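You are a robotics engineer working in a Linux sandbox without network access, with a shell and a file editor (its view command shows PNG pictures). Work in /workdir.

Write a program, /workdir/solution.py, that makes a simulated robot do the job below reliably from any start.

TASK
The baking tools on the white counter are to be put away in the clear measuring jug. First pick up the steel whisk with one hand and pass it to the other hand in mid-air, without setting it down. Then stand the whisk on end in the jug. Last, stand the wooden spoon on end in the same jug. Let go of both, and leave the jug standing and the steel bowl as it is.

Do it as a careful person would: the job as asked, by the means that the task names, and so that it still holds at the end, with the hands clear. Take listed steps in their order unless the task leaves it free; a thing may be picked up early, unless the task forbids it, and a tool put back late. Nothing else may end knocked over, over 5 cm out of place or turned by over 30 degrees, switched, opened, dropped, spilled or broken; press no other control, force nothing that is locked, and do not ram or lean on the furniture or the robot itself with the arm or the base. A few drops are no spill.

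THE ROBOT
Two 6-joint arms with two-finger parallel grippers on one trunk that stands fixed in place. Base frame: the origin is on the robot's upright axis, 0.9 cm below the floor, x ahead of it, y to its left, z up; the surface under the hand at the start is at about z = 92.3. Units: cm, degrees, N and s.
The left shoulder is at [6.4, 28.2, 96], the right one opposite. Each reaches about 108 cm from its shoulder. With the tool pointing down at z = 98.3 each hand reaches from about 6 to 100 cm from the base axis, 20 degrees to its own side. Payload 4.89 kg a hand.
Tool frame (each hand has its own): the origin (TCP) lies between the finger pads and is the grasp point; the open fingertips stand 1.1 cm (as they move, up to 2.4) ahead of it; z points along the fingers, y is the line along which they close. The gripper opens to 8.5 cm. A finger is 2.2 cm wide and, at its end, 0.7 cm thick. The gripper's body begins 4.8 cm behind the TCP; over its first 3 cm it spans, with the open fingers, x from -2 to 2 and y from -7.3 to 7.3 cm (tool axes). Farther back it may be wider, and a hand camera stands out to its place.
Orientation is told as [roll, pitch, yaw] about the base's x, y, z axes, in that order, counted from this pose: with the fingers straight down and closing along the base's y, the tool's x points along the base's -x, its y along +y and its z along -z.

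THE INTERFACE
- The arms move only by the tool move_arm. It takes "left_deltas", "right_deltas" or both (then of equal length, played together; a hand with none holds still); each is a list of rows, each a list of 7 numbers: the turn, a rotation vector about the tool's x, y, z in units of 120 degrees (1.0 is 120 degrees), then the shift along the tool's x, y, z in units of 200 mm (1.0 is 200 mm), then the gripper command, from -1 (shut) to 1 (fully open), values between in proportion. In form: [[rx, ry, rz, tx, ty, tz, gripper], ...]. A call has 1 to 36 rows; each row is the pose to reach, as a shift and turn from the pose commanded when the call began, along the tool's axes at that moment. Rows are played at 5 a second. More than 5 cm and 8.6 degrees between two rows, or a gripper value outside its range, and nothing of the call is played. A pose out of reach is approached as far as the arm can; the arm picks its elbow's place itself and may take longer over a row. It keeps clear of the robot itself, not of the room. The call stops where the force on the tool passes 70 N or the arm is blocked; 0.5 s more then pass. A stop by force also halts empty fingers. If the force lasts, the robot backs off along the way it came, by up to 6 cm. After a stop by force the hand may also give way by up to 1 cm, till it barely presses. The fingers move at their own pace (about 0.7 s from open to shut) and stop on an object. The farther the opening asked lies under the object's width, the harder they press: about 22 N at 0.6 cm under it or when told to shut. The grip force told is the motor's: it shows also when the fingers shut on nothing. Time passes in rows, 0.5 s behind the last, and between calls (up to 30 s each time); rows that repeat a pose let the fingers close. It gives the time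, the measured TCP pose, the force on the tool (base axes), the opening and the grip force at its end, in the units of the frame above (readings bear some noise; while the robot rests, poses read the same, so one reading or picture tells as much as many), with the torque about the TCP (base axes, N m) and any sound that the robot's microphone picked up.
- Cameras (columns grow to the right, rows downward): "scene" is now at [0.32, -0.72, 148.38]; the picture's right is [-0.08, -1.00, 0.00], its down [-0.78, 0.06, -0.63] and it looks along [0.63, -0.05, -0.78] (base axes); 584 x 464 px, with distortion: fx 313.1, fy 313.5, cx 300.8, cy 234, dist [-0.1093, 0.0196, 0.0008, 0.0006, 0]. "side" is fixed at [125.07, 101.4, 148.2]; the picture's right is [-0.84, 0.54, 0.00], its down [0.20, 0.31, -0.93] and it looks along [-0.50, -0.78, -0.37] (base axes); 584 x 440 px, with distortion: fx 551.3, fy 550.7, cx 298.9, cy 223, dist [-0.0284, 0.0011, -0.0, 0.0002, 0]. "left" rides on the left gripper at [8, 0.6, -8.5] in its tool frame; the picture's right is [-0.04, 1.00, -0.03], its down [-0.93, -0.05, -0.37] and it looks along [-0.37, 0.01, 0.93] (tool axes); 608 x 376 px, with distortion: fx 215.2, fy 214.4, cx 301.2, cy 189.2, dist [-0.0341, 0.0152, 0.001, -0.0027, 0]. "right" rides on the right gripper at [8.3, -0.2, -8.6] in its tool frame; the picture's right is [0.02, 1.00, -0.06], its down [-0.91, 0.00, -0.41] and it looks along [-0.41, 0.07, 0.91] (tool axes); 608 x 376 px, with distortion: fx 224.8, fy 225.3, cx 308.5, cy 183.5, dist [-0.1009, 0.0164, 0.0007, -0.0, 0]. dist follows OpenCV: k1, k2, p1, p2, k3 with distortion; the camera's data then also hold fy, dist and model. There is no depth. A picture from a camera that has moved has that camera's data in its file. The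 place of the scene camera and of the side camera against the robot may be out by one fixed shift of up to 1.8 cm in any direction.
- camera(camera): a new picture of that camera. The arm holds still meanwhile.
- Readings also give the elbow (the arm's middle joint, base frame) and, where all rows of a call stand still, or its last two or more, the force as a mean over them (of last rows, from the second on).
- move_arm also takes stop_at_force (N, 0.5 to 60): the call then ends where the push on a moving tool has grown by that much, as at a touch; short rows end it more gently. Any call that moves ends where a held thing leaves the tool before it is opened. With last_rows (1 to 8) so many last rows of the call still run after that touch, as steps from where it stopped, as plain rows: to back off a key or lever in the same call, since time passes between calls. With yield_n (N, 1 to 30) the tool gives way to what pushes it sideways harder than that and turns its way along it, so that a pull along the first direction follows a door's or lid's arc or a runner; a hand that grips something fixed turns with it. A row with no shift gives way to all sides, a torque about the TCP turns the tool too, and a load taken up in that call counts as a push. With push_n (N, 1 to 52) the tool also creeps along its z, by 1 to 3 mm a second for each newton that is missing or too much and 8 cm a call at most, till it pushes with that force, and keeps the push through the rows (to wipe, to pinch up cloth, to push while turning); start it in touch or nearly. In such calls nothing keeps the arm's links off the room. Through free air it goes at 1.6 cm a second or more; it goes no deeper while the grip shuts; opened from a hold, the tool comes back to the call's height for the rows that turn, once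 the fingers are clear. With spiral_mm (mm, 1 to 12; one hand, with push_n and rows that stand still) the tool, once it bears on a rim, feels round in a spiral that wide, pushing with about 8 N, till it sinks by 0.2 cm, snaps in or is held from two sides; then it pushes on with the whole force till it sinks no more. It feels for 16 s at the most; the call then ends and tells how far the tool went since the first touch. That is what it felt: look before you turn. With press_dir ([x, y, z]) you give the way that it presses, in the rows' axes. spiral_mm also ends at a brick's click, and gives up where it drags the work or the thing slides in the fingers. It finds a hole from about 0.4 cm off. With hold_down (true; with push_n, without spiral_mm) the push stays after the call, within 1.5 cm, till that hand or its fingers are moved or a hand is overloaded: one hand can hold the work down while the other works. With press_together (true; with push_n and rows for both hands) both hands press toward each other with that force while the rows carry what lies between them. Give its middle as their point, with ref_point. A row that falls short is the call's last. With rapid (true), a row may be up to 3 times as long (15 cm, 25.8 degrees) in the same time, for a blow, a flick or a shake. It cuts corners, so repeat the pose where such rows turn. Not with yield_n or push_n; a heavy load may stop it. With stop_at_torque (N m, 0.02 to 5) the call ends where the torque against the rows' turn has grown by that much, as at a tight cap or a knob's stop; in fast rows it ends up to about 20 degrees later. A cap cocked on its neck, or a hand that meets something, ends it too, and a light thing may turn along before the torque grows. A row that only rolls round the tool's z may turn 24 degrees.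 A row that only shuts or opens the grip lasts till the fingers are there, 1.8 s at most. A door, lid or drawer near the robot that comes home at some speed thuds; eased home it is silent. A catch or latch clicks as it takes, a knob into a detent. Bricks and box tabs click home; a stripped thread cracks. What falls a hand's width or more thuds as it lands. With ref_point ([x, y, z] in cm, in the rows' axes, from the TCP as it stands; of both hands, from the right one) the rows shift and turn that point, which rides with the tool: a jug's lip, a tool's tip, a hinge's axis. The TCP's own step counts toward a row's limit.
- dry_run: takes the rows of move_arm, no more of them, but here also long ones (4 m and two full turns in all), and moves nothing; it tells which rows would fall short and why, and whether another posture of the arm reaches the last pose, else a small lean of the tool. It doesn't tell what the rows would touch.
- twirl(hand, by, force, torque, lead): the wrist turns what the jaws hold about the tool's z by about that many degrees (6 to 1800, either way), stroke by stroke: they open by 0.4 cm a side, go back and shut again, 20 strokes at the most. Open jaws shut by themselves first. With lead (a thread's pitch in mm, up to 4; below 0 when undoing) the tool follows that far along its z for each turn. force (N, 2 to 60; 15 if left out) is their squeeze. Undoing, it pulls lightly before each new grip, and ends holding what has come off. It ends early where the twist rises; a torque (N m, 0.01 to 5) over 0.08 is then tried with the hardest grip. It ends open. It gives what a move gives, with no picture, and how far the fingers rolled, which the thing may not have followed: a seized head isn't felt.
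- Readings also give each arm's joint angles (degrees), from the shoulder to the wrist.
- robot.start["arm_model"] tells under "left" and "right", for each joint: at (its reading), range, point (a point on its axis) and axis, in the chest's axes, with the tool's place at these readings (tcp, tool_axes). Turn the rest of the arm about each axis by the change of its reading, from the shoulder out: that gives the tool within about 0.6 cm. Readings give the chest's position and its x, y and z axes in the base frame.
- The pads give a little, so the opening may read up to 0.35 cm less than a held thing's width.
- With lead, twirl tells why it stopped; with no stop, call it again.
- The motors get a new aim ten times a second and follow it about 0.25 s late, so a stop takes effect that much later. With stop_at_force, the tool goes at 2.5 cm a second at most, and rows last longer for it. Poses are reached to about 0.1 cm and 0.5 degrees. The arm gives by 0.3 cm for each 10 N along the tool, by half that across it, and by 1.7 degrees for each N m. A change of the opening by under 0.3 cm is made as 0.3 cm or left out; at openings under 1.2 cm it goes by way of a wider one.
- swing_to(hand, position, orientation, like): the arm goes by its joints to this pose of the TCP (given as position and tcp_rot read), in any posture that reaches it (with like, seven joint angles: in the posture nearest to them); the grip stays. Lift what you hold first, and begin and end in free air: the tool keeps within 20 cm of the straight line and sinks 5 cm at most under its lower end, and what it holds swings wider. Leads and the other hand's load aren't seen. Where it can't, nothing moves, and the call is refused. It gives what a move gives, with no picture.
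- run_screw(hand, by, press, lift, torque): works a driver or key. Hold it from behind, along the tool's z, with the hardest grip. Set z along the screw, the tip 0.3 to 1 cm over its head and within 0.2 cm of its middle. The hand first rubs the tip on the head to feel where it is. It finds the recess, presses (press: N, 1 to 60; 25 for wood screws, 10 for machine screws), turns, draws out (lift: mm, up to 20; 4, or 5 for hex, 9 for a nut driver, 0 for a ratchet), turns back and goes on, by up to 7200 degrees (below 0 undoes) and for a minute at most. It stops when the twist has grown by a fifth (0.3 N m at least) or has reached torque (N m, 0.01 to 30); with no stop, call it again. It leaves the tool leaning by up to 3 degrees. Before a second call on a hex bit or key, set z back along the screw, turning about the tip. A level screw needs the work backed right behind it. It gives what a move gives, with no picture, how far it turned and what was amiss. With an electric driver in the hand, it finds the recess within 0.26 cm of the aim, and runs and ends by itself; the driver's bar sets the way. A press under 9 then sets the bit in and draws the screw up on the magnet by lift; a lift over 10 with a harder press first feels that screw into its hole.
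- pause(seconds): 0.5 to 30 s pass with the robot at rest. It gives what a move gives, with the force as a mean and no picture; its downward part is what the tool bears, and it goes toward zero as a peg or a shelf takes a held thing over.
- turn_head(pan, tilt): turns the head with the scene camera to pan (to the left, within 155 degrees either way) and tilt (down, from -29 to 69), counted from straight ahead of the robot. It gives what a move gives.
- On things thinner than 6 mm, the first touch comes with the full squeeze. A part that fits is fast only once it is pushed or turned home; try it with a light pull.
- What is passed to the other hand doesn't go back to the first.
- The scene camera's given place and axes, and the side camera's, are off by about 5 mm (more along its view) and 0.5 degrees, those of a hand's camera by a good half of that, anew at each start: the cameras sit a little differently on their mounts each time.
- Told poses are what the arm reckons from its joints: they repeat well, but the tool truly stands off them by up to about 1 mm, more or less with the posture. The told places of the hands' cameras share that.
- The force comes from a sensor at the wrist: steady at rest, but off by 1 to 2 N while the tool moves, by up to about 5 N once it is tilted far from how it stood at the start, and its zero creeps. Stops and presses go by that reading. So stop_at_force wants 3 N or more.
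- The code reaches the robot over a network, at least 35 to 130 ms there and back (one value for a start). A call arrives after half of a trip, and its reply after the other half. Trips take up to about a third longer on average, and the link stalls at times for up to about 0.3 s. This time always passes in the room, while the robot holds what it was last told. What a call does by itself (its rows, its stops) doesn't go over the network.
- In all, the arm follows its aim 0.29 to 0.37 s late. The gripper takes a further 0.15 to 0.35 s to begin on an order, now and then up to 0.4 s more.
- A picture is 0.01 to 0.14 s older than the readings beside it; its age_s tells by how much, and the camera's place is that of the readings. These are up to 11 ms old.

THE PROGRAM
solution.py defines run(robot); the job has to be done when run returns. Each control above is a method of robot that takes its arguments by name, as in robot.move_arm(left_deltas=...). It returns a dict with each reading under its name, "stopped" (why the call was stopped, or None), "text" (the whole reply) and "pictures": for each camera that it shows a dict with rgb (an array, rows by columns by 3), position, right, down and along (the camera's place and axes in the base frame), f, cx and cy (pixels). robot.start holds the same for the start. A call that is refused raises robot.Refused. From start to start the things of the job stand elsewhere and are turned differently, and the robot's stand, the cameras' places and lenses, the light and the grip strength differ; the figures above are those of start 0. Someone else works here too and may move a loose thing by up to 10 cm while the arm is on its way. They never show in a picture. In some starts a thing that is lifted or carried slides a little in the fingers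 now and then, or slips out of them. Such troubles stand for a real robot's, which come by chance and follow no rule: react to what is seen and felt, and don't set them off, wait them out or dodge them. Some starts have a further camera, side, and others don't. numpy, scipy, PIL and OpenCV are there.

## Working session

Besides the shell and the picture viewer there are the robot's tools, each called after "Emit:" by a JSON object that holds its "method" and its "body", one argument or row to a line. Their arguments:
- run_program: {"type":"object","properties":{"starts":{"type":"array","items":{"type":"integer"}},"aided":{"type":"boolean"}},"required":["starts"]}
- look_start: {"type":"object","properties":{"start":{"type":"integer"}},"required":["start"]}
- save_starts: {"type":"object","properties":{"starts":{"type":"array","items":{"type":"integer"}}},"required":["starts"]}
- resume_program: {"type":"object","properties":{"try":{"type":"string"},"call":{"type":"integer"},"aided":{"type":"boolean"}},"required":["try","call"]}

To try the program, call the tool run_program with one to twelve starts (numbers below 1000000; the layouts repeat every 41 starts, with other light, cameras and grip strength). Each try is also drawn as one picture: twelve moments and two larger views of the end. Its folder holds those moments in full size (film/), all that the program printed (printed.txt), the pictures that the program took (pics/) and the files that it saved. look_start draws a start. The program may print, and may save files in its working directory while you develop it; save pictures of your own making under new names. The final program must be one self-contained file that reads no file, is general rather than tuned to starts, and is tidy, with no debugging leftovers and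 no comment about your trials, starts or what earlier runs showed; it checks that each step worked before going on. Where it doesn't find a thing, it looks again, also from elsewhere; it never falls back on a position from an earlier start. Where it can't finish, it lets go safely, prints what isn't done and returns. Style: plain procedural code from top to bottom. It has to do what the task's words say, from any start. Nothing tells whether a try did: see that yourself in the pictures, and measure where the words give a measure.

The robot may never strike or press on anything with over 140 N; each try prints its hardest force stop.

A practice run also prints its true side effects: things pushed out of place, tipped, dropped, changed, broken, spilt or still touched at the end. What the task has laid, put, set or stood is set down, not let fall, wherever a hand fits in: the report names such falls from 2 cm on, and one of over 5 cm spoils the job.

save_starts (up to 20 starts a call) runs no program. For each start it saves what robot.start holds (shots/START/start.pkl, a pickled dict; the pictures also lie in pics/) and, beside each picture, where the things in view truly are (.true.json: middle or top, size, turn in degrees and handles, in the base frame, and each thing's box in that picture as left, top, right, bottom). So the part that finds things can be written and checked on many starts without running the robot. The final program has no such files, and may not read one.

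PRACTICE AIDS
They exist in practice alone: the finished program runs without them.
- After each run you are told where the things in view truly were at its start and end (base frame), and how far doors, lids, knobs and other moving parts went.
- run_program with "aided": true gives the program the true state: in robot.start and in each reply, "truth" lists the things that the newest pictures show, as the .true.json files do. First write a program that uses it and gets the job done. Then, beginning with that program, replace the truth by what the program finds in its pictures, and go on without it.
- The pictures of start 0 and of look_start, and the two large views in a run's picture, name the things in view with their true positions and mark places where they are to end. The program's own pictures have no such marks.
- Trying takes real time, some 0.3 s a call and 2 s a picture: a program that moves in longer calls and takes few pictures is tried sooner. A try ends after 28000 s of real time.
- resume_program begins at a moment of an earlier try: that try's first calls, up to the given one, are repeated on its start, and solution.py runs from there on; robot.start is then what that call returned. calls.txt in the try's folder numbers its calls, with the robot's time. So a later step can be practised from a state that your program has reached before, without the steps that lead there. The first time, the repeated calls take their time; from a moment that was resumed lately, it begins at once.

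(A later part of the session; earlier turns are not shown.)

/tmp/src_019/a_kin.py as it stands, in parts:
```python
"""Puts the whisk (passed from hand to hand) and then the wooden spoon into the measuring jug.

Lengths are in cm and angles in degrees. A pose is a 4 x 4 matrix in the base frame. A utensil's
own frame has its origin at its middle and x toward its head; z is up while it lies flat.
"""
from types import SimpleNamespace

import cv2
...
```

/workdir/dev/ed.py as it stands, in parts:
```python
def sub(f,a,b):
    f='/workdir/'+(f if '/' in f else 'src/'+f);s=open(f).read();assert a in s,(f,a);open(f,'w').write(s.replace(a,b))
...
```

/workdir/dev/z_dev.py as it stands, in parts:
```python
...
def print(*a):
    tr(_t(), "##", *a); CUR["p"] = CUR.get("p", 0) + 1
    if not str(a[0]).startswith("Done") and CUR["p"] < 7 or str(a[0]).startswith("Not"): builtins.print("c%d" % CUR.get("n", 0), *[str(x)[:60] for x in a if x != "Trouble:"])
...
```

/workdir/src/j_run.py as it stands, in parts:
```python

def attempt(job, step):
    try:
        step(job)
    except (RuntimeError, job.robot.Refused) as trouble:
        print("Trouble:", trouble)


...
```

```bash
cd /workdir && cat src/f_room.py src/h_plan.py
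```

```text
# ---------------------------------------------------------------- room to move

TRUNK = np.array([(0, 0, z, 8.0) for z in range(90, 160, 8)] + [(*foot(hand), 8.0) for hand in SIDE])
RULED_OUT = 100.0


def gaps_between(balls, others):
    """For each ball, the gap to the nearest of the others."""
    a, b = balls[..., :3], others[..., :3]
    squares = col(dot(a, a)) + dot(b, b)[..., None, :] - 2 * a @ np.swapaxes(b, -1, -2)
    return (np.sqrt(np.maximum(squares, 0)) - others[..., None, :, 3]).min(-1) - balls[..., 3]


def on_map(job, field, points):
    cells = np.moveaxis(points - [*MAP_CORNER, job.level], -1, 0)[:field.ndim]
    return ndimage.map_coordinates(field, cells, order=1, mode="nearest")


def at_jug(job, thing):
    """Tells whether a thing was last known in the jug or over it."""
    if thing.name not in job.poses or "jug" not in job.poses:
        return False
    offsets = carry(job.poses[thing.name], thing.balls[:, :3]) - place(job.poses["jug"])
    return np.hypot(offsets[:, 0], offsets[:, 1]).min() < JUG.rim_radius


def surroundings(job, hand, but=()):
    """Balls round the trunk, the other arm and the things of the job, save for those named."""
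    other, balls = OTHER[hand], [TRUNK]
    if other not in but:
        balls.append(arm_balls(other, joint_angles(job.reading, other), job.reading[other + "_grip_width"]))
        if job.holder == other and job.utensil.name not in but:
            balls.append(moved_balls(held_pose(job), job.utensil.balls))
    for thing in THINGS:
        if thing.name in job.poses and thing.name not in but and (thing.name not in job.lost or at_jug(job, thing)):
            balls.append(moved_balls(job.poses[thing.name], thing.balls))
    return np.concatenate(balls)


def gaps_around(job, balls, others, low=0):
    """Each ball's gap to everything else; the first few (low) may come near the counter."""
    above = balls[..., 2] - job.level + 20 * (np.arange(balls.shape[-2]) < low)
    free = np.minimum(on_map(job, job.room, balls[..., :3]) - 0.7, above)
    return np.minimum(free - balls[..., 3], gaps_between(balls, others))


def crowding(gaps, scale=1.5):
    return np.exp(-gaps / scale).sum(-1) + RULED_OUT * (gaps.min(-1) < 0)


def exposure(job, load):
    """The cost of holding a utensil where a fall would do harm: high up, near the edge, or over other things."""
    below = load[..., :3] * [1, 1, 0] + (job.level + 3) * UP
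    near_edge, over_things = ramp(on_map(job, job.inland, below), 30, -5), ramp(on_map(job, job.room, below), 8, 0)
    return np.mean(5 * near_edge ** 2 + over_things + (load[..., 2] - job.level) / 15, -1)


def joint_strain(job, hand, q, opening, others, load=None, low=0):
    """The cost of arm postures: for being near to anything, to the arm itself or to the end of its reach."""
    balls = arm_balls(hand, q, opening)
    count = len(hand_balls(opening))
    if load is not None:
        balls, count = np.concatenate([load, balls], -2), count + load.shape[-2]
    own = gaps_between(balls[..., :count, :], balls[..., count:-8, :])
    margin = np.minimum(q - JOINT_LOW, JOINT_HIGH - q)
    return crowding(gaps_around(job, balls, others, low)) + crowding(own, 0.8) + np.exp(-margin / 7).sum(-1)


def strain(job, hand, T, opening, others, load=None, low=0):
    """The cost of tool poses, with a little for the way there."""
    q = joints_for(hand, T)
    good = ~np.isnan(q[:, 0])
    cost = np.full(len(T), 1e6)
    if good.any():
        cost[good] = joint_strain(job, hand, q[good], opening, others, None if load is None else load[good], low)
        cost[good] += np.linalg.norm(q[good] - joint_angles(job.reading, hand), axis=-1) / 400
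    return cost


def search(job, cost, bounds, tries=2000):
    """The values within bounds that cost least, and that cost: random tries, then ever closer ones."""
    low, high = np.array(bounds, float).T
    values = job.random.uniform(low, high, (tries, len(low)))
    costs = np.concatenate([cost(batch) for batch in np.array_split(values, tries // 250)])
    for spread in 0.15 * 0.72 ** np.arange(8):
        best = np.argsort(costs)[:12]
        fresh = np.repeat(values[best], 16, 0)
        fresh = np.clip(fresh + spread * (high - low) * job.random.normal(size=fresh.shape), low, high)
        values, costs = np.concatenate([values[best], fresh]), np.concatenate([costs[best], cost(fresh)])
    return values[costs.argmin()], costs.min()


# ---------------------------------------------------------------- moving

def require(condition, trouble):
    if not condition:
        raise RuntimeError(trouble)


def has_grip(job, hand):
    return job.opening[hand] == 0 and job.reading[hand + "_grip_width"] > 0.45


def held_pose(job):
    return tool_pose(job.reading, job.holder) @ job.hold


def take_hold(job, hand, T):
    """Notes that a hand holds the utensil, which was at T before the pads drew it between them."""
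    hold = np.linalg.inv(tool_pose(job.reading, hand)) @ T
    along = unit(axis(hold, 0) * [1, 0, 1])
    job.holder, job.hold = hand, pose_from(place(hold) * [1, 0, 1], np.cross(along, axis(hold, 1)), along)
    job.poses.pop(job.utensil.name, None)
    job.rounds_since_grip = 0


def leave_hold(job):
    """Notes that the utensil is held no more. It has to be looked for, and so has what it may have pushed."""
    job.poses[job.utensil.name], job.holder = held_pose(job), None
    job.lost.add(job.utensil.name)
    if at_jug(job, job.utensil):
        job.lost, job.done = job.lost | job.done, set()


def play(job, hand, poses, **options):
    """Takes a hand through poses, one a row. Tells whether it was stopped on the way."""
    for part in np.array_split(poses, (len(poses) + 23) // 24):
        rows = np.linalg.inv(tool_pose(job.reading, hand)) @ part
        turns = Rotation.from_matrix(rows[:, :3, :3]).as_rotvec(degrees=True)
        rows = np.column_stack([turns / 120, place(rows) / 20, np.full(len(rows), 2 * job.opening[hand] / OPEN - 1)])
        job.reading = job.robot.move_arm(**{hand + "_deltas": rows.tolist()}, **options)
        if job.holder and not has_grip(job, job.holder):
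            leave_hold(job)
            raise RuntimeError("the %s slipped out of the fingers" % job.utensil.name)
        if job.reading["stopped"]:
            require(options, "the arm was stopped: %s" % job.reading["stopped"])
            return True
    return False


def set_grip(job, hand, opening):
    job.opening[hand] = opening
    play(job, hand, np.array([tool_pose(job.reading, hand)] * 5))


def paced(path_at, step):
    """Poses along a path (given from 0 to 1), at most step apart, with a gentle start and end."""
    fine = np.linspace(0, 1, 60)
    moves = np.linalg.inv(path_at(fine[:-1])) @ path_at(fine[1:])
    turns = np.degrees(Rotation.from_matrix(moves[:, :3, :3]).magnitude())
    way = np.append(0, np.cumsum(np.maximum(np.linalg.norm(place(moves), axis=-1), turns / 1.75) + 1e-6))
    strides = np.array([0.4] + [1.0] * int(way[-1] / step + 0.3) + [0.4, 0.0])
    return path_at(np.interp(way[-1] * np.cumsum(strides) / strides.sum(), way, fine))


def glide(job, hand, goal, step=2.0, **options):
    """Moves a hand straight to a pose. Tells whether a touch ended the move."""
    start = tool_pose(job.reading, hand)
    twist = Rotation.from_matrix(start[:3, :3].T @ goal[:3, :3]).as_rotvec(degrees=True)

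    def path_at(t):
        return shift(col(t) * (place(goal) - place(start))) @ start @ turn(twist, t * np.linalg.norm(twist))

    return play(job, hand, paced(path_at, step), **options)


def travel(job, hand, goal):
    """Moves a hand to a pose, on a way that is bent clear of everything."""
    start, end = joint_angles(job.reading, hand), joints_for(hand, goal)
    require(not np.isnan(end).any(), "a pose is out of reach")
    others = surroundings(job, hand)
    opening = max(job.opening[hand], job.reading[hand + "_grip_width"])

    def joints_at(bends, t):
        t = col(t)
        early, late = bends[..., None, :6], bends[..., None, 6:]
        return start + t * (end - start) + 4 * t * (1 - t) * ((1 - t) * early + t * late)

    def strains(q):
        if job.holder != hand:
            return joint_strain(job, hand, q, opening, others)
        load = moved_balls(arm_at(hand, q)[0] @ job.hold, job.utensil.balls)
        return 4 * joint_strain(job, hand, q, opening, others, load) + 0.4 * exposure(job, load)

    def cost(bends):
        return strains(joints_at(bends, times)).mean(-1) + np.linalg.norm(bends, axis=-1) / 150

    count = np.clip(np.abs((end - start) * [2, 2, 1.5, 1, 1, 0.6]).max() / (2 if job.holder == hand else 3.5), 5, 40)
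    lifts = np.array([[0, -a, -b * a, -a - b * a, 0, 0] * 2 for a in (0, 6, 12, 20, 30) for b in (-1, 0)], float)
    for effort in (1, 1.5, 2):
        times = np.linspace(0, 1, int(effort * count))
        bends, direct = np.zeros(12), strains(joints_at(np.zeros(12), times))
        if direct.max() > min(direct[[0, -1]].max() + 0.15, 2):
            spread = effort * np.array([7, 7, 9, 14, 14, 14] * 2)
            bends, _ = climb(job.random, lambda b: -cost(b), lifts[cost(lifts).argmin()], spread, int(8 * effort), 30)
        _, free_stretches = ndimage.label(strains(joints_at(bends, np.linspace(0, 1, 80))) < RULED_OUT)
        if free_stretches == 1:
            break
    require(free_stretches == 1, "there is no free way for the arm")
    play(job, hand, paced(lambda t: arm_at(hand, joints_at(bends, t))[0], 3.2 if job.holder == hand else 4.0))


# ---------------------------------------------------------------- choosing grips and poses

def raised(hand, T, height):
    """A pose higher up; far out it also comes nearer, to stay in reach."""
    back = (foot(hand) - place(T)) * [1, 1, 0]
    return shift(height * (UP + 0.5 * col(ramp(np.linalg.norm(back, axis=-1), 78, 90)) * unit(back))) @ T


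def fingertip_height(T, opening):
    """The height of the lowest corner of the fingertips."""
    return place(T)[..., 2] - np.abs(T[..., 2, :3]) @ [1.1, opening / 2 + 0.7, fingertips_ahead(opening)]


def with_fingertips_at(T, opening, height):
    return T @ shift(col((height - fingertip_height(T, opening)) / T[..., 2, 2]) * UP)


def picking_pose(job, thing, values, moved=np.eye(4)):
    """Tool poses that grip a lying utensil, from: where along it, the tilt along it, the tilt across it,
    and whether the camera is toward its head (over 0) or not."""
    T = moved @ job.poses[thing.name]
    along = unit(axis(T, 0) * [1, 1, 0])
    tilts = np.tan(np.radians(values[..., 1:3]))
    z = tilts[..., :1] * along + tilts[..., 1:] * np.cross(UP, along) - UP
    tool = pose_from(place(T) + values[..., :1] * axis(T, 0), z, np.where(values[..., 3:] > 0, along, -along))
    return with_fingertips_at(tool, thing.thick, job.level + 0.1)


def picking_bounds(thing):
    return [thing.shaft, (-45, 45), (-20, 20), (-1, 1)]


def picking_cost(job, hand, thing, values, moved=np.eye(4)):
    T, opening = picking_pose(job, thing, values, moved), thing.thick + 3
    others = surroundings(job, hand, but=(OTHER[hand], thing.name))
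    awkward = (values[:, 1] / 45) ** 2 + (values[:, 2] / (8 * thing.thick)) ** 2 + 0.8 * (values[:, 3] <= 0)
    stretched = np.isnan(joints_for(hand, with_fingertips_at(T, opening, job.level + 7))[:, 0])
    return (awkward + 4 * stretched + strain(job, hand, T, opening, others, low=4)
            + strain(job, hand, raised(hand, T, 12), opening, others))


def taking_pose(thing, end, inset, slant):
    """The pose, in a utensil's frame, of a tool that holds it by one end, or by inset farther in. With end 1 the
    head points away from the hand, with -1 the handle."""
    return pose_from(col(thing.end_grips[end] + end * inset) * X, end * heading(slant), end * X)


def lowest_ball(thing, end):
    return thing.balls[np.argmax(end * thing.balls[:, 0])]


def pose_in_jug(job, thing, end, values):
    """Poses of a utensil that stands in the jug, from: the bearing it leans to, how far its foot stands back
    and aside, its spin, and how far from the middle it passes the rim."""
    centre, lean, aside = place(job.poses["jug"]), heading(values[..., 0]), heading(values[..., 0] + 90)
    lowest = lowest_ball(thing, end)
    base = centre - values[..., 1:2] * lean + values[..., 2:3] * aside + (JUG.floor + lowest[3]) * UP
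    down = base - (centre + values[..., 4:5] * lean + JUG.height * UP)
    return pose_from(base, np.cross(down, aside), end * down) @ turn(X, values[..., 3]) @ shift(-lowest[:3])


def way_out(T, end, slant):
    """The shift that takes a standing utensil clear of the rim: straight up, or with slant 1 along itself."""
    out = unit((1 - slant) * UP - slant * end * axis(T, 0))
    return out / out[..., 2:] * (JUG.height + 2.5)


def wall_gaps(job, balls):
    """The gaps between the jug's wall and balls in or over it."""
    offset = balls[..., :3] - place(job.poses["jug"])
    inside = np.interp(offset[..., 2], [0, JUG.height], [JUG.floor_radius, JUG.rim_radius])
    inside = inside - np.hypot(offset[..., 0], offset[..., 1])
    above = offset[..., 2] - JUG.height
    return np.where(above > 0, np.hypot(inside, above), inside) - balls[..., 3]


STANDING_BOUNDS = [(-200, 200), (-1, 4), (-3.5, 3.5), (-200, 200), (3.6, 4.0), (0, 1)]


def standing_cost(job, hand, thing, end, holds, values):
    """The cost of ways to stand a utensil in the jug; values as for pose_in_jug, and the slant of the way in."""
    T = pose_in_jug(job, thing, end, values)
    out, tool = way_out(T, end, values[:, 5:]), T @ np.linalg.inv(holds)
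    others = surroundings(job, hand, but=(OTHER[hand], thing.name, "jug"))
    load = moved_balls(shift(out) @ T, thing.balls)
    cost = strain(job, hand, shift(out) @ tool, thing.thick, TRUNK, load)
    good = cost < RULED_OUT
    T, out, tool = T[good], out[good], tool[good]
    way = shift(col(np.linspace(0, 1, 11)) * out[:, None])
    passing = moved_balls(way @ T[:, None], thing.balls)
    fingers = moved_balls(way[:, :6] @ tool[:, None], hand_balls(thing.thick)[:6])
    wall, beside = wall_gaps(job, passing), gaps_between(passing, others)
    leading = end * thing.balls[:, 0] > 9
    for weight, gaps in ((2, wall), (4, wall[:, 7:, leading]), (0.5, beside), (0.8, beside[..., leading]),
                         (3, gaps_between(fingers, others))):
        cost[good] += weight * np.exp(-gaps.min((1, 2)) / 0.6)
    body = moved_balls(tool, hand_balls(thing.thick + 3)[4:])
    cost[good] += crowding(gaps_between(body, moved_balls(job.poses["jug"], JUG.balls)), 0.5)
    cost[good] += strain(job, hand, tool, thing.thick + 3, others) + 0.5 * np.abs(values[good, 1] - thing.foot_back)
    return cost


def plan_directly(job, hand, thing, end):
    """The best way for one hand to pick a utensil up and stand it in the jug."""
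    def cost(values):
        costs = picking_cost(job, hand, thing, values[:, :4])
        good = values[costs < RULED_OUT]
        holds = np.linalg.inv(picking_pose(job, thing, good[:, :4])) @ job.poses[thing.name]
        costs[costs < RULED_OUT] += standing_cost(job, hand, thing, end, holds, good[:, 4:])
        return costs

    last = thing.shaft[end < 0]
    bounds = [sorted([last, last + 3 * end]), sorted([0, 45 * end])] + picking_bounds(thing)[2:]
    values, least = search(job, cost, bounds + STANDING_BOUNDS, 6000)
    return SimpleNamespace(cost=least, hand=hand, picking=values[:4], end=end, passing=False)


def plan_taking(job, hand, thing, end, most_inset=0, room=lambda taking: 0):
    """The inset and slant of the grip from which a hand best stands a utensil in the jug, and its cost."""
    def cost(values):
        inset, slant = np.maximum(values[:, 0], 0), values[:, 1]
        taking = taking_pose(thing, end, inset, slant)
        return (standing_cost(job, hand, thing, end, np.linalg.inv(taking), values[:, 2:]) + room(taking)
                + inset / 2 + ((slant - 42) / 40) ** 2)

    bounds = [(-most_inset, most_inset), (30, 65 + 3 * most_inset)]
    values, least = search(job, cost, bounds + STANDING_BOUNDS, 5000)
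    return max(values[0], 0), values[1], least


def hands_crowding(thing, giving, taking, margin):
    """The cost of two grips on a utensil, given in its frame, for the hands being near each other."""
    shut, opened = (gaps_between(moved_balls(giving, hand_balls(thing.thick + wider)),
                                 moved_balls(taking, hand_balls(thing.thick + 2 * wider))) for wider in (0, 2))
    return crowding(np.minimum(shut, opened) - margin, 1.0)


def plan_passing(job, hand, thing, end):
    """The best way for one hand to pick a utensil up and for the other to take it and stand it in the jug."""
    inset, slant, first = plan_taking(job, OTHER[hand], thing, end)

    def cost(values):
        giving = np.linalg.inv(job.poses[thing.name]) @ picking_pose(job, thing, values)
        return (picking_cost(job, hand, thing, values) + ((values[:, 0] - thing.balance) / 9) ** 2
                + hands_crowding(thing, giving, taking_pose(thing, end, inset, slant), 1))

    values, second = search(job, cost, picking_bounds(thing))
    return SimpleNamespace(cost=first + second, hand=hand, picking=values, end=end, passing=True)


def plan_for(job, thing):
    """The whisk has to be passed; once that is done, it stays with the hand that took it, if that can reach it."""
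    hands = SIDE if thing is SPOON else [job.taker] if job.taker else []
    plans = [plan_directly(job, hand, thing, end) for hand in hands for end in thing.end_grips]
    if thing is SPOON or all(plan.cost >= RULED_OUT for plan in plans):
        plans += [plan_passing(job, hand, thing, end) for hand in SIDE for end in thing.end_grips]
    return min(plans, key=lambda plan: plan.cost)


def plan_slide(job, thing):
    """A hand, its grip and its path to slide a lying utensil over the counter into the other hand's reach.
    Where the utensil already lies against something, it may stay as close."""
    hand = min(SIDE, key=lambda hand: np.linalg.norm(foot(hand) - place(job.poses[thing.name])))
    picking, first = search(job, lambda values: picking_cost(job, hand, thing, values), picking_bounds(thing))
    grip, others = picking_pose(job, thing, picking), surroundings(job, hand, but=(OTHER[hand], thing.name))
    balls = thing.balls.copy()
    balls[:, 3] += np.minimum(gaps_around(job, moved_balls(job.poses[thing.name], balls), others, len(balls)) - 1, 0)

    def moved(values, t):
        way = col(t) * values[..., :3] + col(4 * t * (1 - t)) * values[..., 3:6]
        return shift(place(grip) + way * [1, 1, 0]) @ turn(UP, way[..., 2]) @ shift(-place(grip))

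    def cost(values):
        costs = picking_cost(job, OTHER[hand], thing, values[:, 6:], moved(values, 1))
        good, on_the_way = costs < RULED_OUT, []
        for t in np.linspace(0.05, 1, 20):
            step = moved(values[good], t)
            load = moved_balls(step @ job.poses[thing.name], balls)
            on_the_way.append(strain(job, hand, step @ grip, thing.thick, others, load, len(balls) + 4)
                              + exposure(job, load) + np.exp(-on_map(job, job.inland, load[..., :3]) / 3).sum(-1))
        costs[good] += np.max(on_the_way, 0) + 2 * np.mean(on_the_way, 0)
        return costs + np.linalg.norm(values[:, :6] / [20, 20, 90, 20, 20, 90], axis=-1)

    bounds = [(-40, 40), (-40, 40), (-120, 120), (-8, 8), (-8, 8), (-25, 25)]
    values, second = search(job, cost, bounds + picking_bounds(thing), 8000)
    require(first + second < RULED_OUT, "the %s is out of reach" % thing.name)
    return hand, picking, lambda t: moved(values, t)


def plan_meeting(job):
    """Where the hands meet: the giver's pose, and the taker's in the utensil's frame. It is low over the counter's
    middle, with the pads near upright, so that a utensil that slips out is not sent rolling to the edge."""
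    thing, end, giver, taker = job.utensil, job.plan.end, job.holder, OTHER[job.holder]
    others = surroundings(job, giver, but=(taker,))
    inset, slant, _ = plan_taking(job, taker, thing, end, 8,
                                  lambda taking: hands_crowding(thing, np.linalg.inv(job.hold), taking, 0.3))

    def poses(values):
        T = turn(UP, job.ahead) @ shift(values[:, :3] + job.level * UP) @ turn(UP, values[:, 3] + 90 - 90 * end)
        T = T @ turn(Y, end * values[:, 4]) @ turn(X, values[:, 5])
        return T, T @ np.linalg.inv(job.hold), taking_pose(thing, end, inset, np.copysign(slant, values[:, 6]))

    def cost(values):
        T, giving, taking = poses(values)
        ready = T @ taking @ shift(-9 * UP)
        q = [joints_for(hand, pose) for hand, pose in ((giver, giving), (taker, T @ taking), (taker, ready),
                                                       (giver, giving @ shift(-9 * UP)))]
        good = ~np.isnan(sum(q)[:, 0])
        T, load = T[good], moved_balls(T[good], thing.balls)
        sideways = np.abs(np.sin(2 * np.arcsin(giving[good, 2, 1])))
        costs = np.full(len(values), 1e6)
        costs[good] = (strain(job, giver, giving[good], thing.thick + 2, others, load)
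                       + strain(job, taker, T @ taking[good], thing.thick + 4, others)
                       + strain(job, taker, ready[good], thing.thick + 4, others)
                       + crowding(gaps_between(arm_balls(giver, q[0][good], thing.thick + 2),
                                               arm_balls(taker, q[1][good], thing.thick + 4)))
                       + exposure(job, load) + 1.2 * sideways
                       + ramp(np.linalg.norm(place(T) - foot(taker), axis=-1), 78, 100))
        return costs

    bounds = [(40, 95), (-40, 40), (7, 50), (-150, 150), (-10, 70), (-80, 80), (-1, 1)]
    values, least = search(job, cost, bounds, 5000)
    require(least < RULED_OUT, "there is no room for the hands to meet")
    return [T[0] for T in poses(values[None])[1:]]
```

```bash
cd /workdir && cat > /tmp/e.py <<'EOF'
from ed import *
sub('a_kin.py', '''into the measuring jug.

Lengths''', '''into the measuring jug.

The hand cameras survey the counter: stereo gives its height and what stands in the way, and outline models give
the whisk, the spoon and the jug. Grips and ways are searched with a ball model of the arms. Each step is checked
by sight, touch or the grip's width, and where one fails, the job goes on from what is then found.

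Lengths''')
sub('j_run.py', '''def attempt(job, step):
''', '''def attempt(job, step):
    """Runs a step; where a check in it fails, says so and leaves the job in the state that was reached."""
''')
EOF
PYTHONPATH=dev python3 /tmp/e.py && bash dev/build.sh final && awk 'length>120' solution.py; cp solution.py dev/final_v3.py
python3 - <<'EOF'
import ast,re
src=open('/workdir/solution.py').read()
t=ast.parse(src)
names=[n.name for n in t.body if isinstance(n,ast.FunctionDef)]+[x.id for n in t.body if isinstance(n,ast.Assign) for tg in n.targets for x in ast.walk(tg) if isinstance(x,ast.Name)]
print("unused:",[n for n in names if len(re.findall(r'\b'+n+r'\b',src))<2])
# unused locals
for f in ast.walk(t):
    if isinstance(f,ast.FunctionDef):
        st={x.id for x in ast.walk(f) if isinstance(x,ast.Name) and isinstance(x.ctx,ast.Store)}|{a.arg for a in f.args.args}
        ld={x.id for x in ast.walk(f) if isinstance(x,ast.Name) and isinstance(x.ctx,ast.Load)}
        u=st-ld-{'_'}
        if u: print(f.name,u)
print(re.findall(r'open\(|pickle|truth|start ?\d|trial|debug',src))
EOF
```

```text
1509 solution.py
unused: ['run']
[]
```

Emit:
{"method": "run_program", "body": {
  "starts": [400,401,402,403,404,405,406,407,408,409]
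}}

```text
start 400: the program ran to its end; ended at 307 s after 156 calls; force stops 0; side effects: none; picture: runs/026_start400/film.png
truly, at the start (base frame, cm): whisk middle [68.6, -6.8, 93.5], turned -92.0 degrees; jug top [98.5, 13.7, 91.2], turned 162.0 degrees; wooden spoon middle [82.3, -24.6, 91.6], turned 25.0 degrees
truly, at the end (base frame, cm): whisk middle [95.8, 15.7, 103.6], turned -33.0 degrees; jug top [98.5, 13.7, 91.2], turned 162.0 degrees; wooden spoon middle [97.1, 9.3, 104.4], turned -72.0 degrees
truly, parts that move: top peninsula drawer slides from 0 (shut) to 380 (open) mm: 0 at the start, 0 to 0 on the way, 0 at the end; middle peninsula drawer slides from 0 (shut) to 380 (open) mm: 0 at the start, 0 to 0 on the way, 0 at the end
Trouble: the whisk is not where it was
Done: the whisk stands in the jug.
Done: the spoon stands in the jug.

start 401: the program ran to its end; ended at 235 s after 114 calls; force stops 0; side effects: none; picture: runs/026_start401/film.png
truly, at the start (base frame, cm): whisk middle [59.2, -22.4, 93.8], turned -140.0 degrees; jug top [87.7, 7.0, 91.5], turned 44.0 degrees; wooden spoon middle [83.1, -33.2, 91.9], turned 154.0 degrees
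truly, at the end (base frame, cm): whisk middle [86.6, 9.8, 104.1], turned -67.0 degrees; jug top [87.6, 7.0, 91.5], turned 43.0 degrees; wooden spoon middle [83.2, 4.5, 104.4], turned -119.0 degrees
truly, parts that move: top peninsula drawer slides from 0 (shut) to 380 (open) mm: 40.6 at the start, 40.6 to 40.6 on the way, 40.6 at the end
Done: the whisk stands in the jug.
Done: the spoon stands in the jug.

start 402: the program ran to its end; ended at 485 s after 205 calls; force stops 0; side effects: baby bottle was pushed out of place; baby bottle was pushed out of place; picture: runs/026_start402/film.png
truly, at the start (base frame, cm): whisk middle [50.7, -12.5, 93.8], turned 74.0 degrees; jug top [104.8, 19.0, 91.6], turned -20.0 degrees; wooden spoon middle [86.2, 1.8, 92.0], turned 54.0 degrees; tomato ketchup bottle flip lid middle [70.3, 10.2, 111.2], turned to -0.0 degrees (shut 0.0, open 150.0); tomato ketchup bottle middle [70.3, 10.2, 101.0], turned 81.0 degrees
truly, at the end (base frame, cm): whisk middle [97.8, 19.5, 103.7], turned -15.0 degrees; jug top [101.9, 19.2, 91.6], turned -17.0 degrees; wooden spoon middle [98.4, 22.2, 104.6], turned -15.0 degrees; tomato ketchup bottle flip lid middle [70.3, 10.2, 111.2], turned to -0.0 degrees (shut 0.0, open 150.0)
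truly, parts that move: tomato ketchup bottle flip lid turns from 0 (shut) to 150 (open) degrees: -0 at the start, -0 to -0 on the way, -0 at the end; top peninsula drawer slides from 0 (shut) to 380 (open) mm: 0 at the start, 0 to 0 on the way, 0 at the end; middle peninsula drawer slides from 0 (shut) to 380 (open) mm: -0 at the start, -0 to -0 on the way, -0 at the end
Trouble: the spoon slipped out of the fingers
Trouble: the spoon does not come to rest over the jug
Trouble: the spoon slipped out of the fingers
Done: the whisk stands in the jug.
Done: the spoon stands in the jug.

start 403: the program ran to its end; ended at 242 s after 115 calls; force stops 0; side effects: none; picture: runs/026_start403/film.png
truly, at the start (base frame, cm): whisk middle [74.2, 5.7, 93.4], turned 155.0 degrees; jug top [79.3, 27.8, 91.1], turned -158.0 degrees; wooden spoon middle [80.7, -24.7, 91.5], turned 47.0 degrees; measuring jug middle [77.9, 27.2, 98.0], turned -158.0 degrees
truly, at the end (base frame, cm): whisk middle [82.0, 30.5, 103.3], turned -122.0 degrees; jug top [79.4, 27.6, 91.1], turned -158.0 degrees; wooden spoon middle [75.2, 25.7, 104.2], turned -124.0 degrees
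truly, parts that move: top peninsula drawer slides from 0 (shut) to 380 (open) mm: 0 at the start, 0 to 0 on the way, 0 at the end
Done: the whisk stands in the jug.
Done: the spoon stands in the jug.

start 404: the program ran to its end; ended at 271 s after 124 calls; force stops 0; side effects: none; picture: runs/026_start404/film.png
truly, at the start (base frame, cm): whisk middle [58.1, -12.1, 93.4], turned -139.0 degrees; jug top [85.7, 22.4, 91.2], turned -39.0 degrees; wooden spoon middle [76.8, -22.0, 91.5], turned -128.0 degrees; measuring jug middle [86.9, 21.4, 98.0], turned -39.0 degrees
truly, at the end (base frame, cm): whisk middle [85.3, 25.7, 103.9], turned -77.0 degrees; jug top [85.6, 22.9, 91.2], turned -39.0 degrees; wooden spoon middle [82.9, 19.2, 104.3], turned -91.0 degrees
truly, parts that move: top peninsula drawer slides from 0 (shut) to 380 (open) mm: 0 at the start, 0 to 0 on the way, 0 at the end; dishwasher program dial turns from 0 (shut) to 240 (open) degrees: 0 at the start, 0 to 0 on the way, 0 at the end; middle peninsula drawer slides from 0 (shut) to 380 (open) mm: 0 at the start, 0 to 0 on the way, 0 at the end
Trouble: the spoon is not where it was
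Done: the whisk stands in the jug.
Done: the spoon stands in the jug.

start 405: the program ran to its end; ended at 241 s after 114 calls; force stops 0; side effects: none; picture: runs/026_start405/film.png
truly, at the start (base frame, cm): whisk middle [58.1, -8.0, 95.0], turned 125.0 degrees; jug top [86.1, 29.5, 92.7], turned -152.0 degrees; wooden spoon middle [88.1, -12.5, 93.1], turned 93.0 degrees
truly, at the end (base frame, cm): whisk middle [85.6, 32.5, 105.4], turned -72.0 degrees; jug top [86.1, 29.5, 92.7], turned -152.0 degrees; wooden spoon middle [84.5, 25.2, 105.7], turned -77.0 degrees
truly, parts that move: top peninsula drawer slides from 0 (shut) to 380 (open) mm: 0 at the start, 0 to 0 on the way, 0 at the end
Done: the whisk stands in the jug.
Done: the spoon stands in the jug.

start 406: the program ran to its end; ended at 261 s after 124 calls; force stops 0; side effects: none; picture: runs/026_start406/film.png
truly, at the start (base frame, cm): whisk middle [63.6, 6.7, 94.7], turned 53.0 degrees; jug top [94.1, 14.2, 92.4], turned 73.0 degrees; wooden spoon middle [66.0, -16.5, 92.8], turned -132.0 degrees
truly, at the end (base frame, cm): whisk middle [92.0, 11.6, 105.0], turned 46.0 degrees; jug top [94.0, 14.0, 92.4], turned 73.0 degrees; wooden spoon middle [91.0, 17.5, 105.8], turned 92.0 degrees
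truly, parts that move: top peninsula drawer slides from 0 (shut) to 380 (open) mm: 0 at the start, 0 to 0 on the way, 0 at the end
Trouble: the whisk is not where it was
Done: the whisk stands in the jug.
Done: the spoon stands in the jug.

start 407: the program ran to its end; ended at 249 s after 122 calls; force stops 0; side effects: none; picture: runs/026_start407/film.png
truly, at the start (base frame, cm): whisk middle [70.0, 11.5, 94.6], turned -145.0 degrees; jug top [95.9, 20.4, 92.3], turned -51.0 degrees; wooden spoon middle [80.0, -10.2, 92.7], turned -118.0 degrees
truly, at the end (base frame, cm): whisk middle [92.2, 19.8, 104.8], turned -1.0 degrees; jug top [95.8, 20.5, 92.3], turned -49.0 degrees; wooden spoon middle [91.2, 22.7, 106.2], turned 2.0 degrees
truly, parts that move: top peninsula drawer slides from 0 (shut) to 380 (open) mm: 0 at the start, 0 to 0 on the way, 0 at the end; middle peninsula drawer slides from 0 (shut) to 380 (open) mm: 29.7 at the start, 29.7 to 29.7 on the way, 29.7 at the end
Done: the whisk stands in the jug.
Done: the spoon stands in the jug.

start 408: the program ran to its end; ended at 243 s after 114 calls; force stops 0; side effects: none; picture: runs/026_start408/film.png
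truly, at the start (base frame, cm): whisk middle [75.8, 0.4, 94.7], turned -106.0 degrees; jug top [91.4, 24.0, 92.4], turned -28.0 degrees; wooden spoon middle [86.1, -25.9, 92.8], turned -132.0 degrees; candy-striped tree ornament middle [60.6, -32.5, 101.6], turned -32.0 degrees
truly, at the end (base frame, cm): whisk middle [87.1, 25.1, 104.7], turned -34.0 degrees; jug top [91.4, 24.0, 92.4], turned -28.0 degrees; wooden spoon middle [87.9, 27.8, 106.3], turned -25.0 degrees; candy-striped tree ornament middle [60.6, -32.5, 101.6], turned -32.0 degrees
truly, parts that move: top peninsula drawer slides from 0 (shut) to 380 (open) mm: 43.2 at the start, 43.2 to 43.2 on the way, 43.2 at the end; middle peninsula drawer slides from 0 (shut) to 380 (open) mm: 0 at the start, 0 to 0 on the way, 0 at the end
Done: the whisk stands in the jug.
Done: the spoon stands in the jug.

start 409: the program ran to its end; ended at 294 s after 138 calls; force stops 0; side effects: none; picture: runs/026_start409/film.png
truly, at the start (base frame, cm): whisk middle [56.3, -11.7, 93.8], turned 25.0 degrees; jug top [85.4, 7.5, 91.5], turned 6.0 degrees; wooden spoon middle [61.1, -28.3, 91.9], turned -162.0 degrees; lid middle [77.1, -13.4, 100.7], turned 36.0 degrees
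truly, at the end (base frame, cm): whisk middle [83.0, 5.2, 103.9], turned 49.0 degrees; jug top [85.4, 7.6, 91.5], turned 6.0 degrees; wooden spoon middle [83.0, 11.6, 104.9], turned 83.0 degrees
truly, parts that move: top peninsula drawer slides from 0 (shut) to 380 (open) mm: 0 at the start, 0 to 0 on the way, 0 at the end
Trouble: the spoon slipped out of the fingers
Done: the whisk stands in the jug.
Done: the spoon stands in the jug.
```

View /workdir/runs/026_start402/film.png

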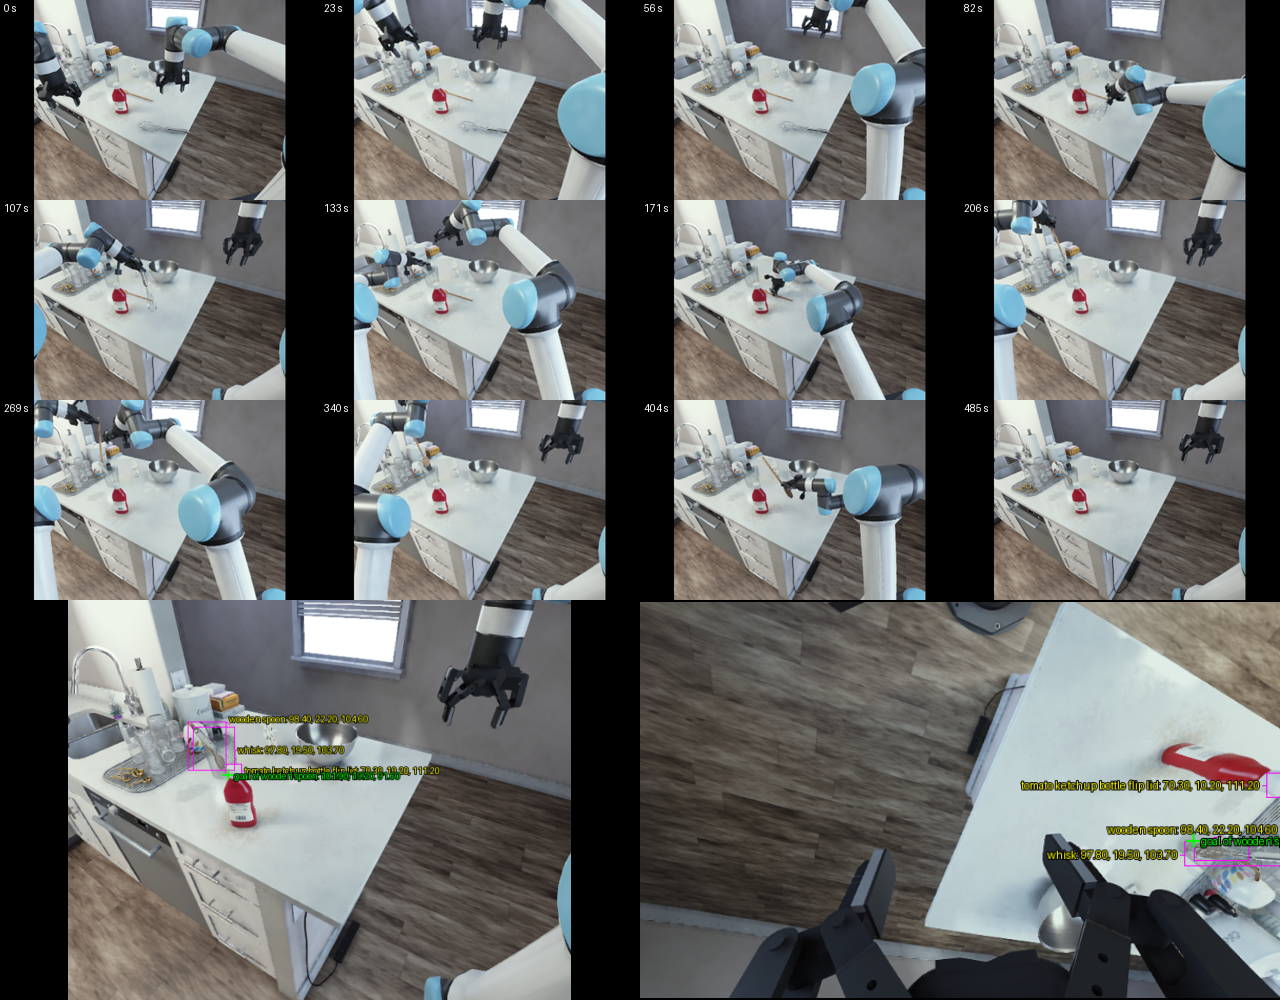

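```bash
cd /workdir && cmp solution.py dev/final_v3.py && ls runs/026_start402 runs/026_start402/pics | tr '\n' ' ' | cut -c1-2500; echo; sed -n '84,206p' runs/026_start402/calls.txt | cut -c1-110; cat dev/pics.py
```

```text
runs/026_start402: calls.txt film film.png pics printed.txt solution.py  runs/026_start402/pics: 000_left.json 000_left.png 000_right.json 000_right.png 000_scene.json 000_scene.png 000_side.json 000_side.png 005_left.json 005_left.png 007_right.json 007_right.png 009_left.json 009_left.png 012_right.json 012_right.png 014_left.json 014_left.png 016_right.json 016_right.png 019_left.json 019_left.png 021_right.json 021_right.png 023_left.json 023_left.png 026_right.json 026_right.png 028_left.json 028_left.png 030_right.json 030_right.png 033_left.json 033_left.png 035_right.json 035_right.png 037_left.json 037_left.png 040_right.json 040_right.png 044_right.json 044_right.png 047_right.json 047_right.png 056_right.json 056_right.png 063_left.json 063_left.png 064_right.json 064_right.png 077_right.json 077_right.png 078_left.json 078_left.png 083_right.json 083_right.png 091_left.json 091_left.png 093_right.json 093_right.png 098_right.json 098_right.png 101_right.json 101_right.png 109_right.json 109_right.png 114_left.json 114_left.png 115_right.json 115_right.png 126_right.json 126_right.png 127_left.json 127_left.png 134_left.json 134_left.png 136_left.json 136_left.png 139_left.json 139_left.png 141_left.json 141_left.png 149_left.json 149_left.png 155_right.json 155_right.png 156_left.json 156_left.png 163_right.json 163_right.png 164_left.json 164_left.png 172_right.json 172_right.png 173_left.json 173_left.png 180_right.json 180_right.png 181_left.json 181_left.png 188_left.json 188_left.png 190_left.json 190_left.png 193_right.json 193_right.png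 196_right.json 196_right.png 203_right.json 203_right.png 208_left.json 208_left.png 209_right.json 209_right.png 219_right.json 219_right.png 220_left.json 220_left.png 224_right.json 224_right.png 231_left.json 231_left.png 233_right.json 233_right.png 235_left.json 235_left.png 237_right.json 237_right.png 239_left.json 239_left.png 241_right.json 241_right.png 

84 171.1 s move_arm
85 172.4 s move_arm
86 174.5 s move_arm
87 174.6 s camera
88 177.1 s move_arm
89 181.8 s move_arm
90 185.1 s move_arm
91 185.2 s camera
92 185.4 s camera
93 187.3 s move_arm
94 190.7 s move_arm
95 193.2 s move_arm
96 195.3 s move_arm
97 197.4 s move_arm
98 201.8 s move_arm
99 206.5 s move_arm
100 210.9 s move_arm
101 211.0 s camera
102 211.1 s camera
103 216.6 s move_arm
104 220.3 s move_arm
105 222.6 s move_arm
106 226.1 s move_arm
107 229.3 s move_arm
108 229.4 s camera
109 231.7 s move_arm
110 231.8 s camera
111 238.2 s move_arm
112 238.2 s camera
113 240.4 s move_arm
114 240.5 s camera
115 243.9 s move_arm
116 246.2 s move_arm
117 247.5 s move_arm
118 249.8 s move_arm
119 251.2 s move_arm
120 253.3 s move_arm
121 253.4 s camera
122 256.5 s move_arm
123 260.9 s move_arm
124 264.0 s move_arm
125 268.6 s move_arm
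126 268.9 s camera
127 269.1 s camera
128 274.5 s move_arm
129 279.9 s move_arm
130 284.3 s move_arm
131 288.4 s move_arm
132 293.8 s move_arm
133 293.9 s camera
134 294.0 s camera
135 300.2 s move_arm
136 306.0 s move_arm
137 310.5 s move_arm
138 314.9 s move_arm
139 319.5 s move_arm
140 319.6 s camera
141 319.7 s camera
142 325.2 s move_arm
143 330.6 s move_arm
144 335.2 s move_arm
145 339.5 s move_arm
146 344.7 s move_arm
147 344.8 s camera
148 344.9 s camera
149 351.1 s move_arm
150 354.6 s move_arm
151 356.9 s move_arm
152 361.4 s move_arm
153 364.8 s move_arm
154 364.9 s camera
155 367.2 s move_arm
156 367.3 s camera
157 375.4 s move_arm
158 379.9 s move_arm
159 380.0 s camera
160 382.1 s move_arm
161 382.2 s camera
162 385.6 s move_arm
163 388.4 s move_arm
164 389.7 s move_arm
165 391.9 s move_arm
166 393.2 s move_arm
167 395.5 s move_arm
168 395.6 s camera
169 398.1 s move_arm
170 404.2 s move_arm
171 407.7 s move_arm
172 407.8 s camera
173 407.9 s camera
174 409.9 s move_arm
175 413.2 s move_arm
176 415.9 s move_arm
177 418.1 s move_arm
178 420.2 s move_arm
179 424.5 s move_arm
180 429.4 s move_arm
181 434.0 s move_arm
182 434.1 s camera
183 434.3 s camera
184 437.2 s move_arm
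185 444.2 s move_arm
186 447.5 s move_arm
187 447.6 s camera
188 450.4 s move_arm
189 452.5 s move_arm
190 454.6 s move_arm
191 457.7 s move_arm
192 460.6 s move_arm
193 460.6 s camera
194 462.3 s move_arm
195 462.4 s camera
196 466.0 s move_arm
197 466.1 s camera
198 469.7 s move_arm
199 469.8 s camera
200 472.9 s move_arm
201 473.1 s camera
202 476.0 s move_arm
203 476.1 s camera
204 480.6 s move_arm
205 485.3 s move_arm
import sys;sys.path.insert(0,'/workdir/dev')
from load import *
TH={'whisk':WHISK,'spoon':SPOON,'jug':JUG}
def dlog(d): return pickle.load(open('/workdir/runs/%s/dev.pkl'%d,'rb'))
def annotate(e,dots=True):
    v=make_view(e['cam'],e['pic'],e['reading']);im=show(v);j=e['job']
    if dots:
        for n,T in j['poses'].items(): draw(im,v,TH[n],T,(0,200,0))
        if j['holder']: draw(im,v,TH[j['utensil']],tool_pose(e['reading'],j['holder'])@j['hold'],(0,0,255))
    return im[20:-20,20:-20]
if __name__=='__main__':
    L=dlog(sys.argv[1]);sc=float(sys.argv[2]);N=[int(x) for x in sys.argv[3:]]
    L=[e for e in L if (e['n'] in N if N else 'survey' not in e['who'])]
    cv2.imwrite('/tmp/a.png',mont([annotate(e) for e in L],min(len(L),int(2.5/sc)),['%d %s %s'%(e['n'],e['cam'][0],'/'.join(e['who'])) for e in L],sc))
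```

```bash
cd /workdir && python3 - <<'EOF'
import cv2,numpy as np
d='runs/026_start402/pics/'
def m(names,out,cols=3):
    ims=[]
    for n in names:
        im=cv2.imread(d+n+'.png'); im=cv2.resize(im,(560,int(560*im.shape[0]/im.shape[1])))
        im=cv2.copyMakeBorder(im,0,max(0,400-im.shape[0]),0,0,cv2.BORDER_CONSTANT)[:400]
        cv2.putText(im,n,(5,20),0,0.7,(0,0,255),2); ims.append(im)
    while len(ims)%cols: ims.append(ims[0]*0)
    cv2.imwrite(out,np.vstack([np.hstack(ims[i:i+cols]) for i in range(0,len(ims),cols)]))
m(['091_left','093_right','126_right','127_left','134_left','136_left','139_left','141_left','149_left'],'/tmp/a.png')
m(['155_right','156_left','163_right','164_left','172_right','173_left','180_right','181_left','188_left'],'/tmp/b.png')
EOF
```

```text
(no output)
```

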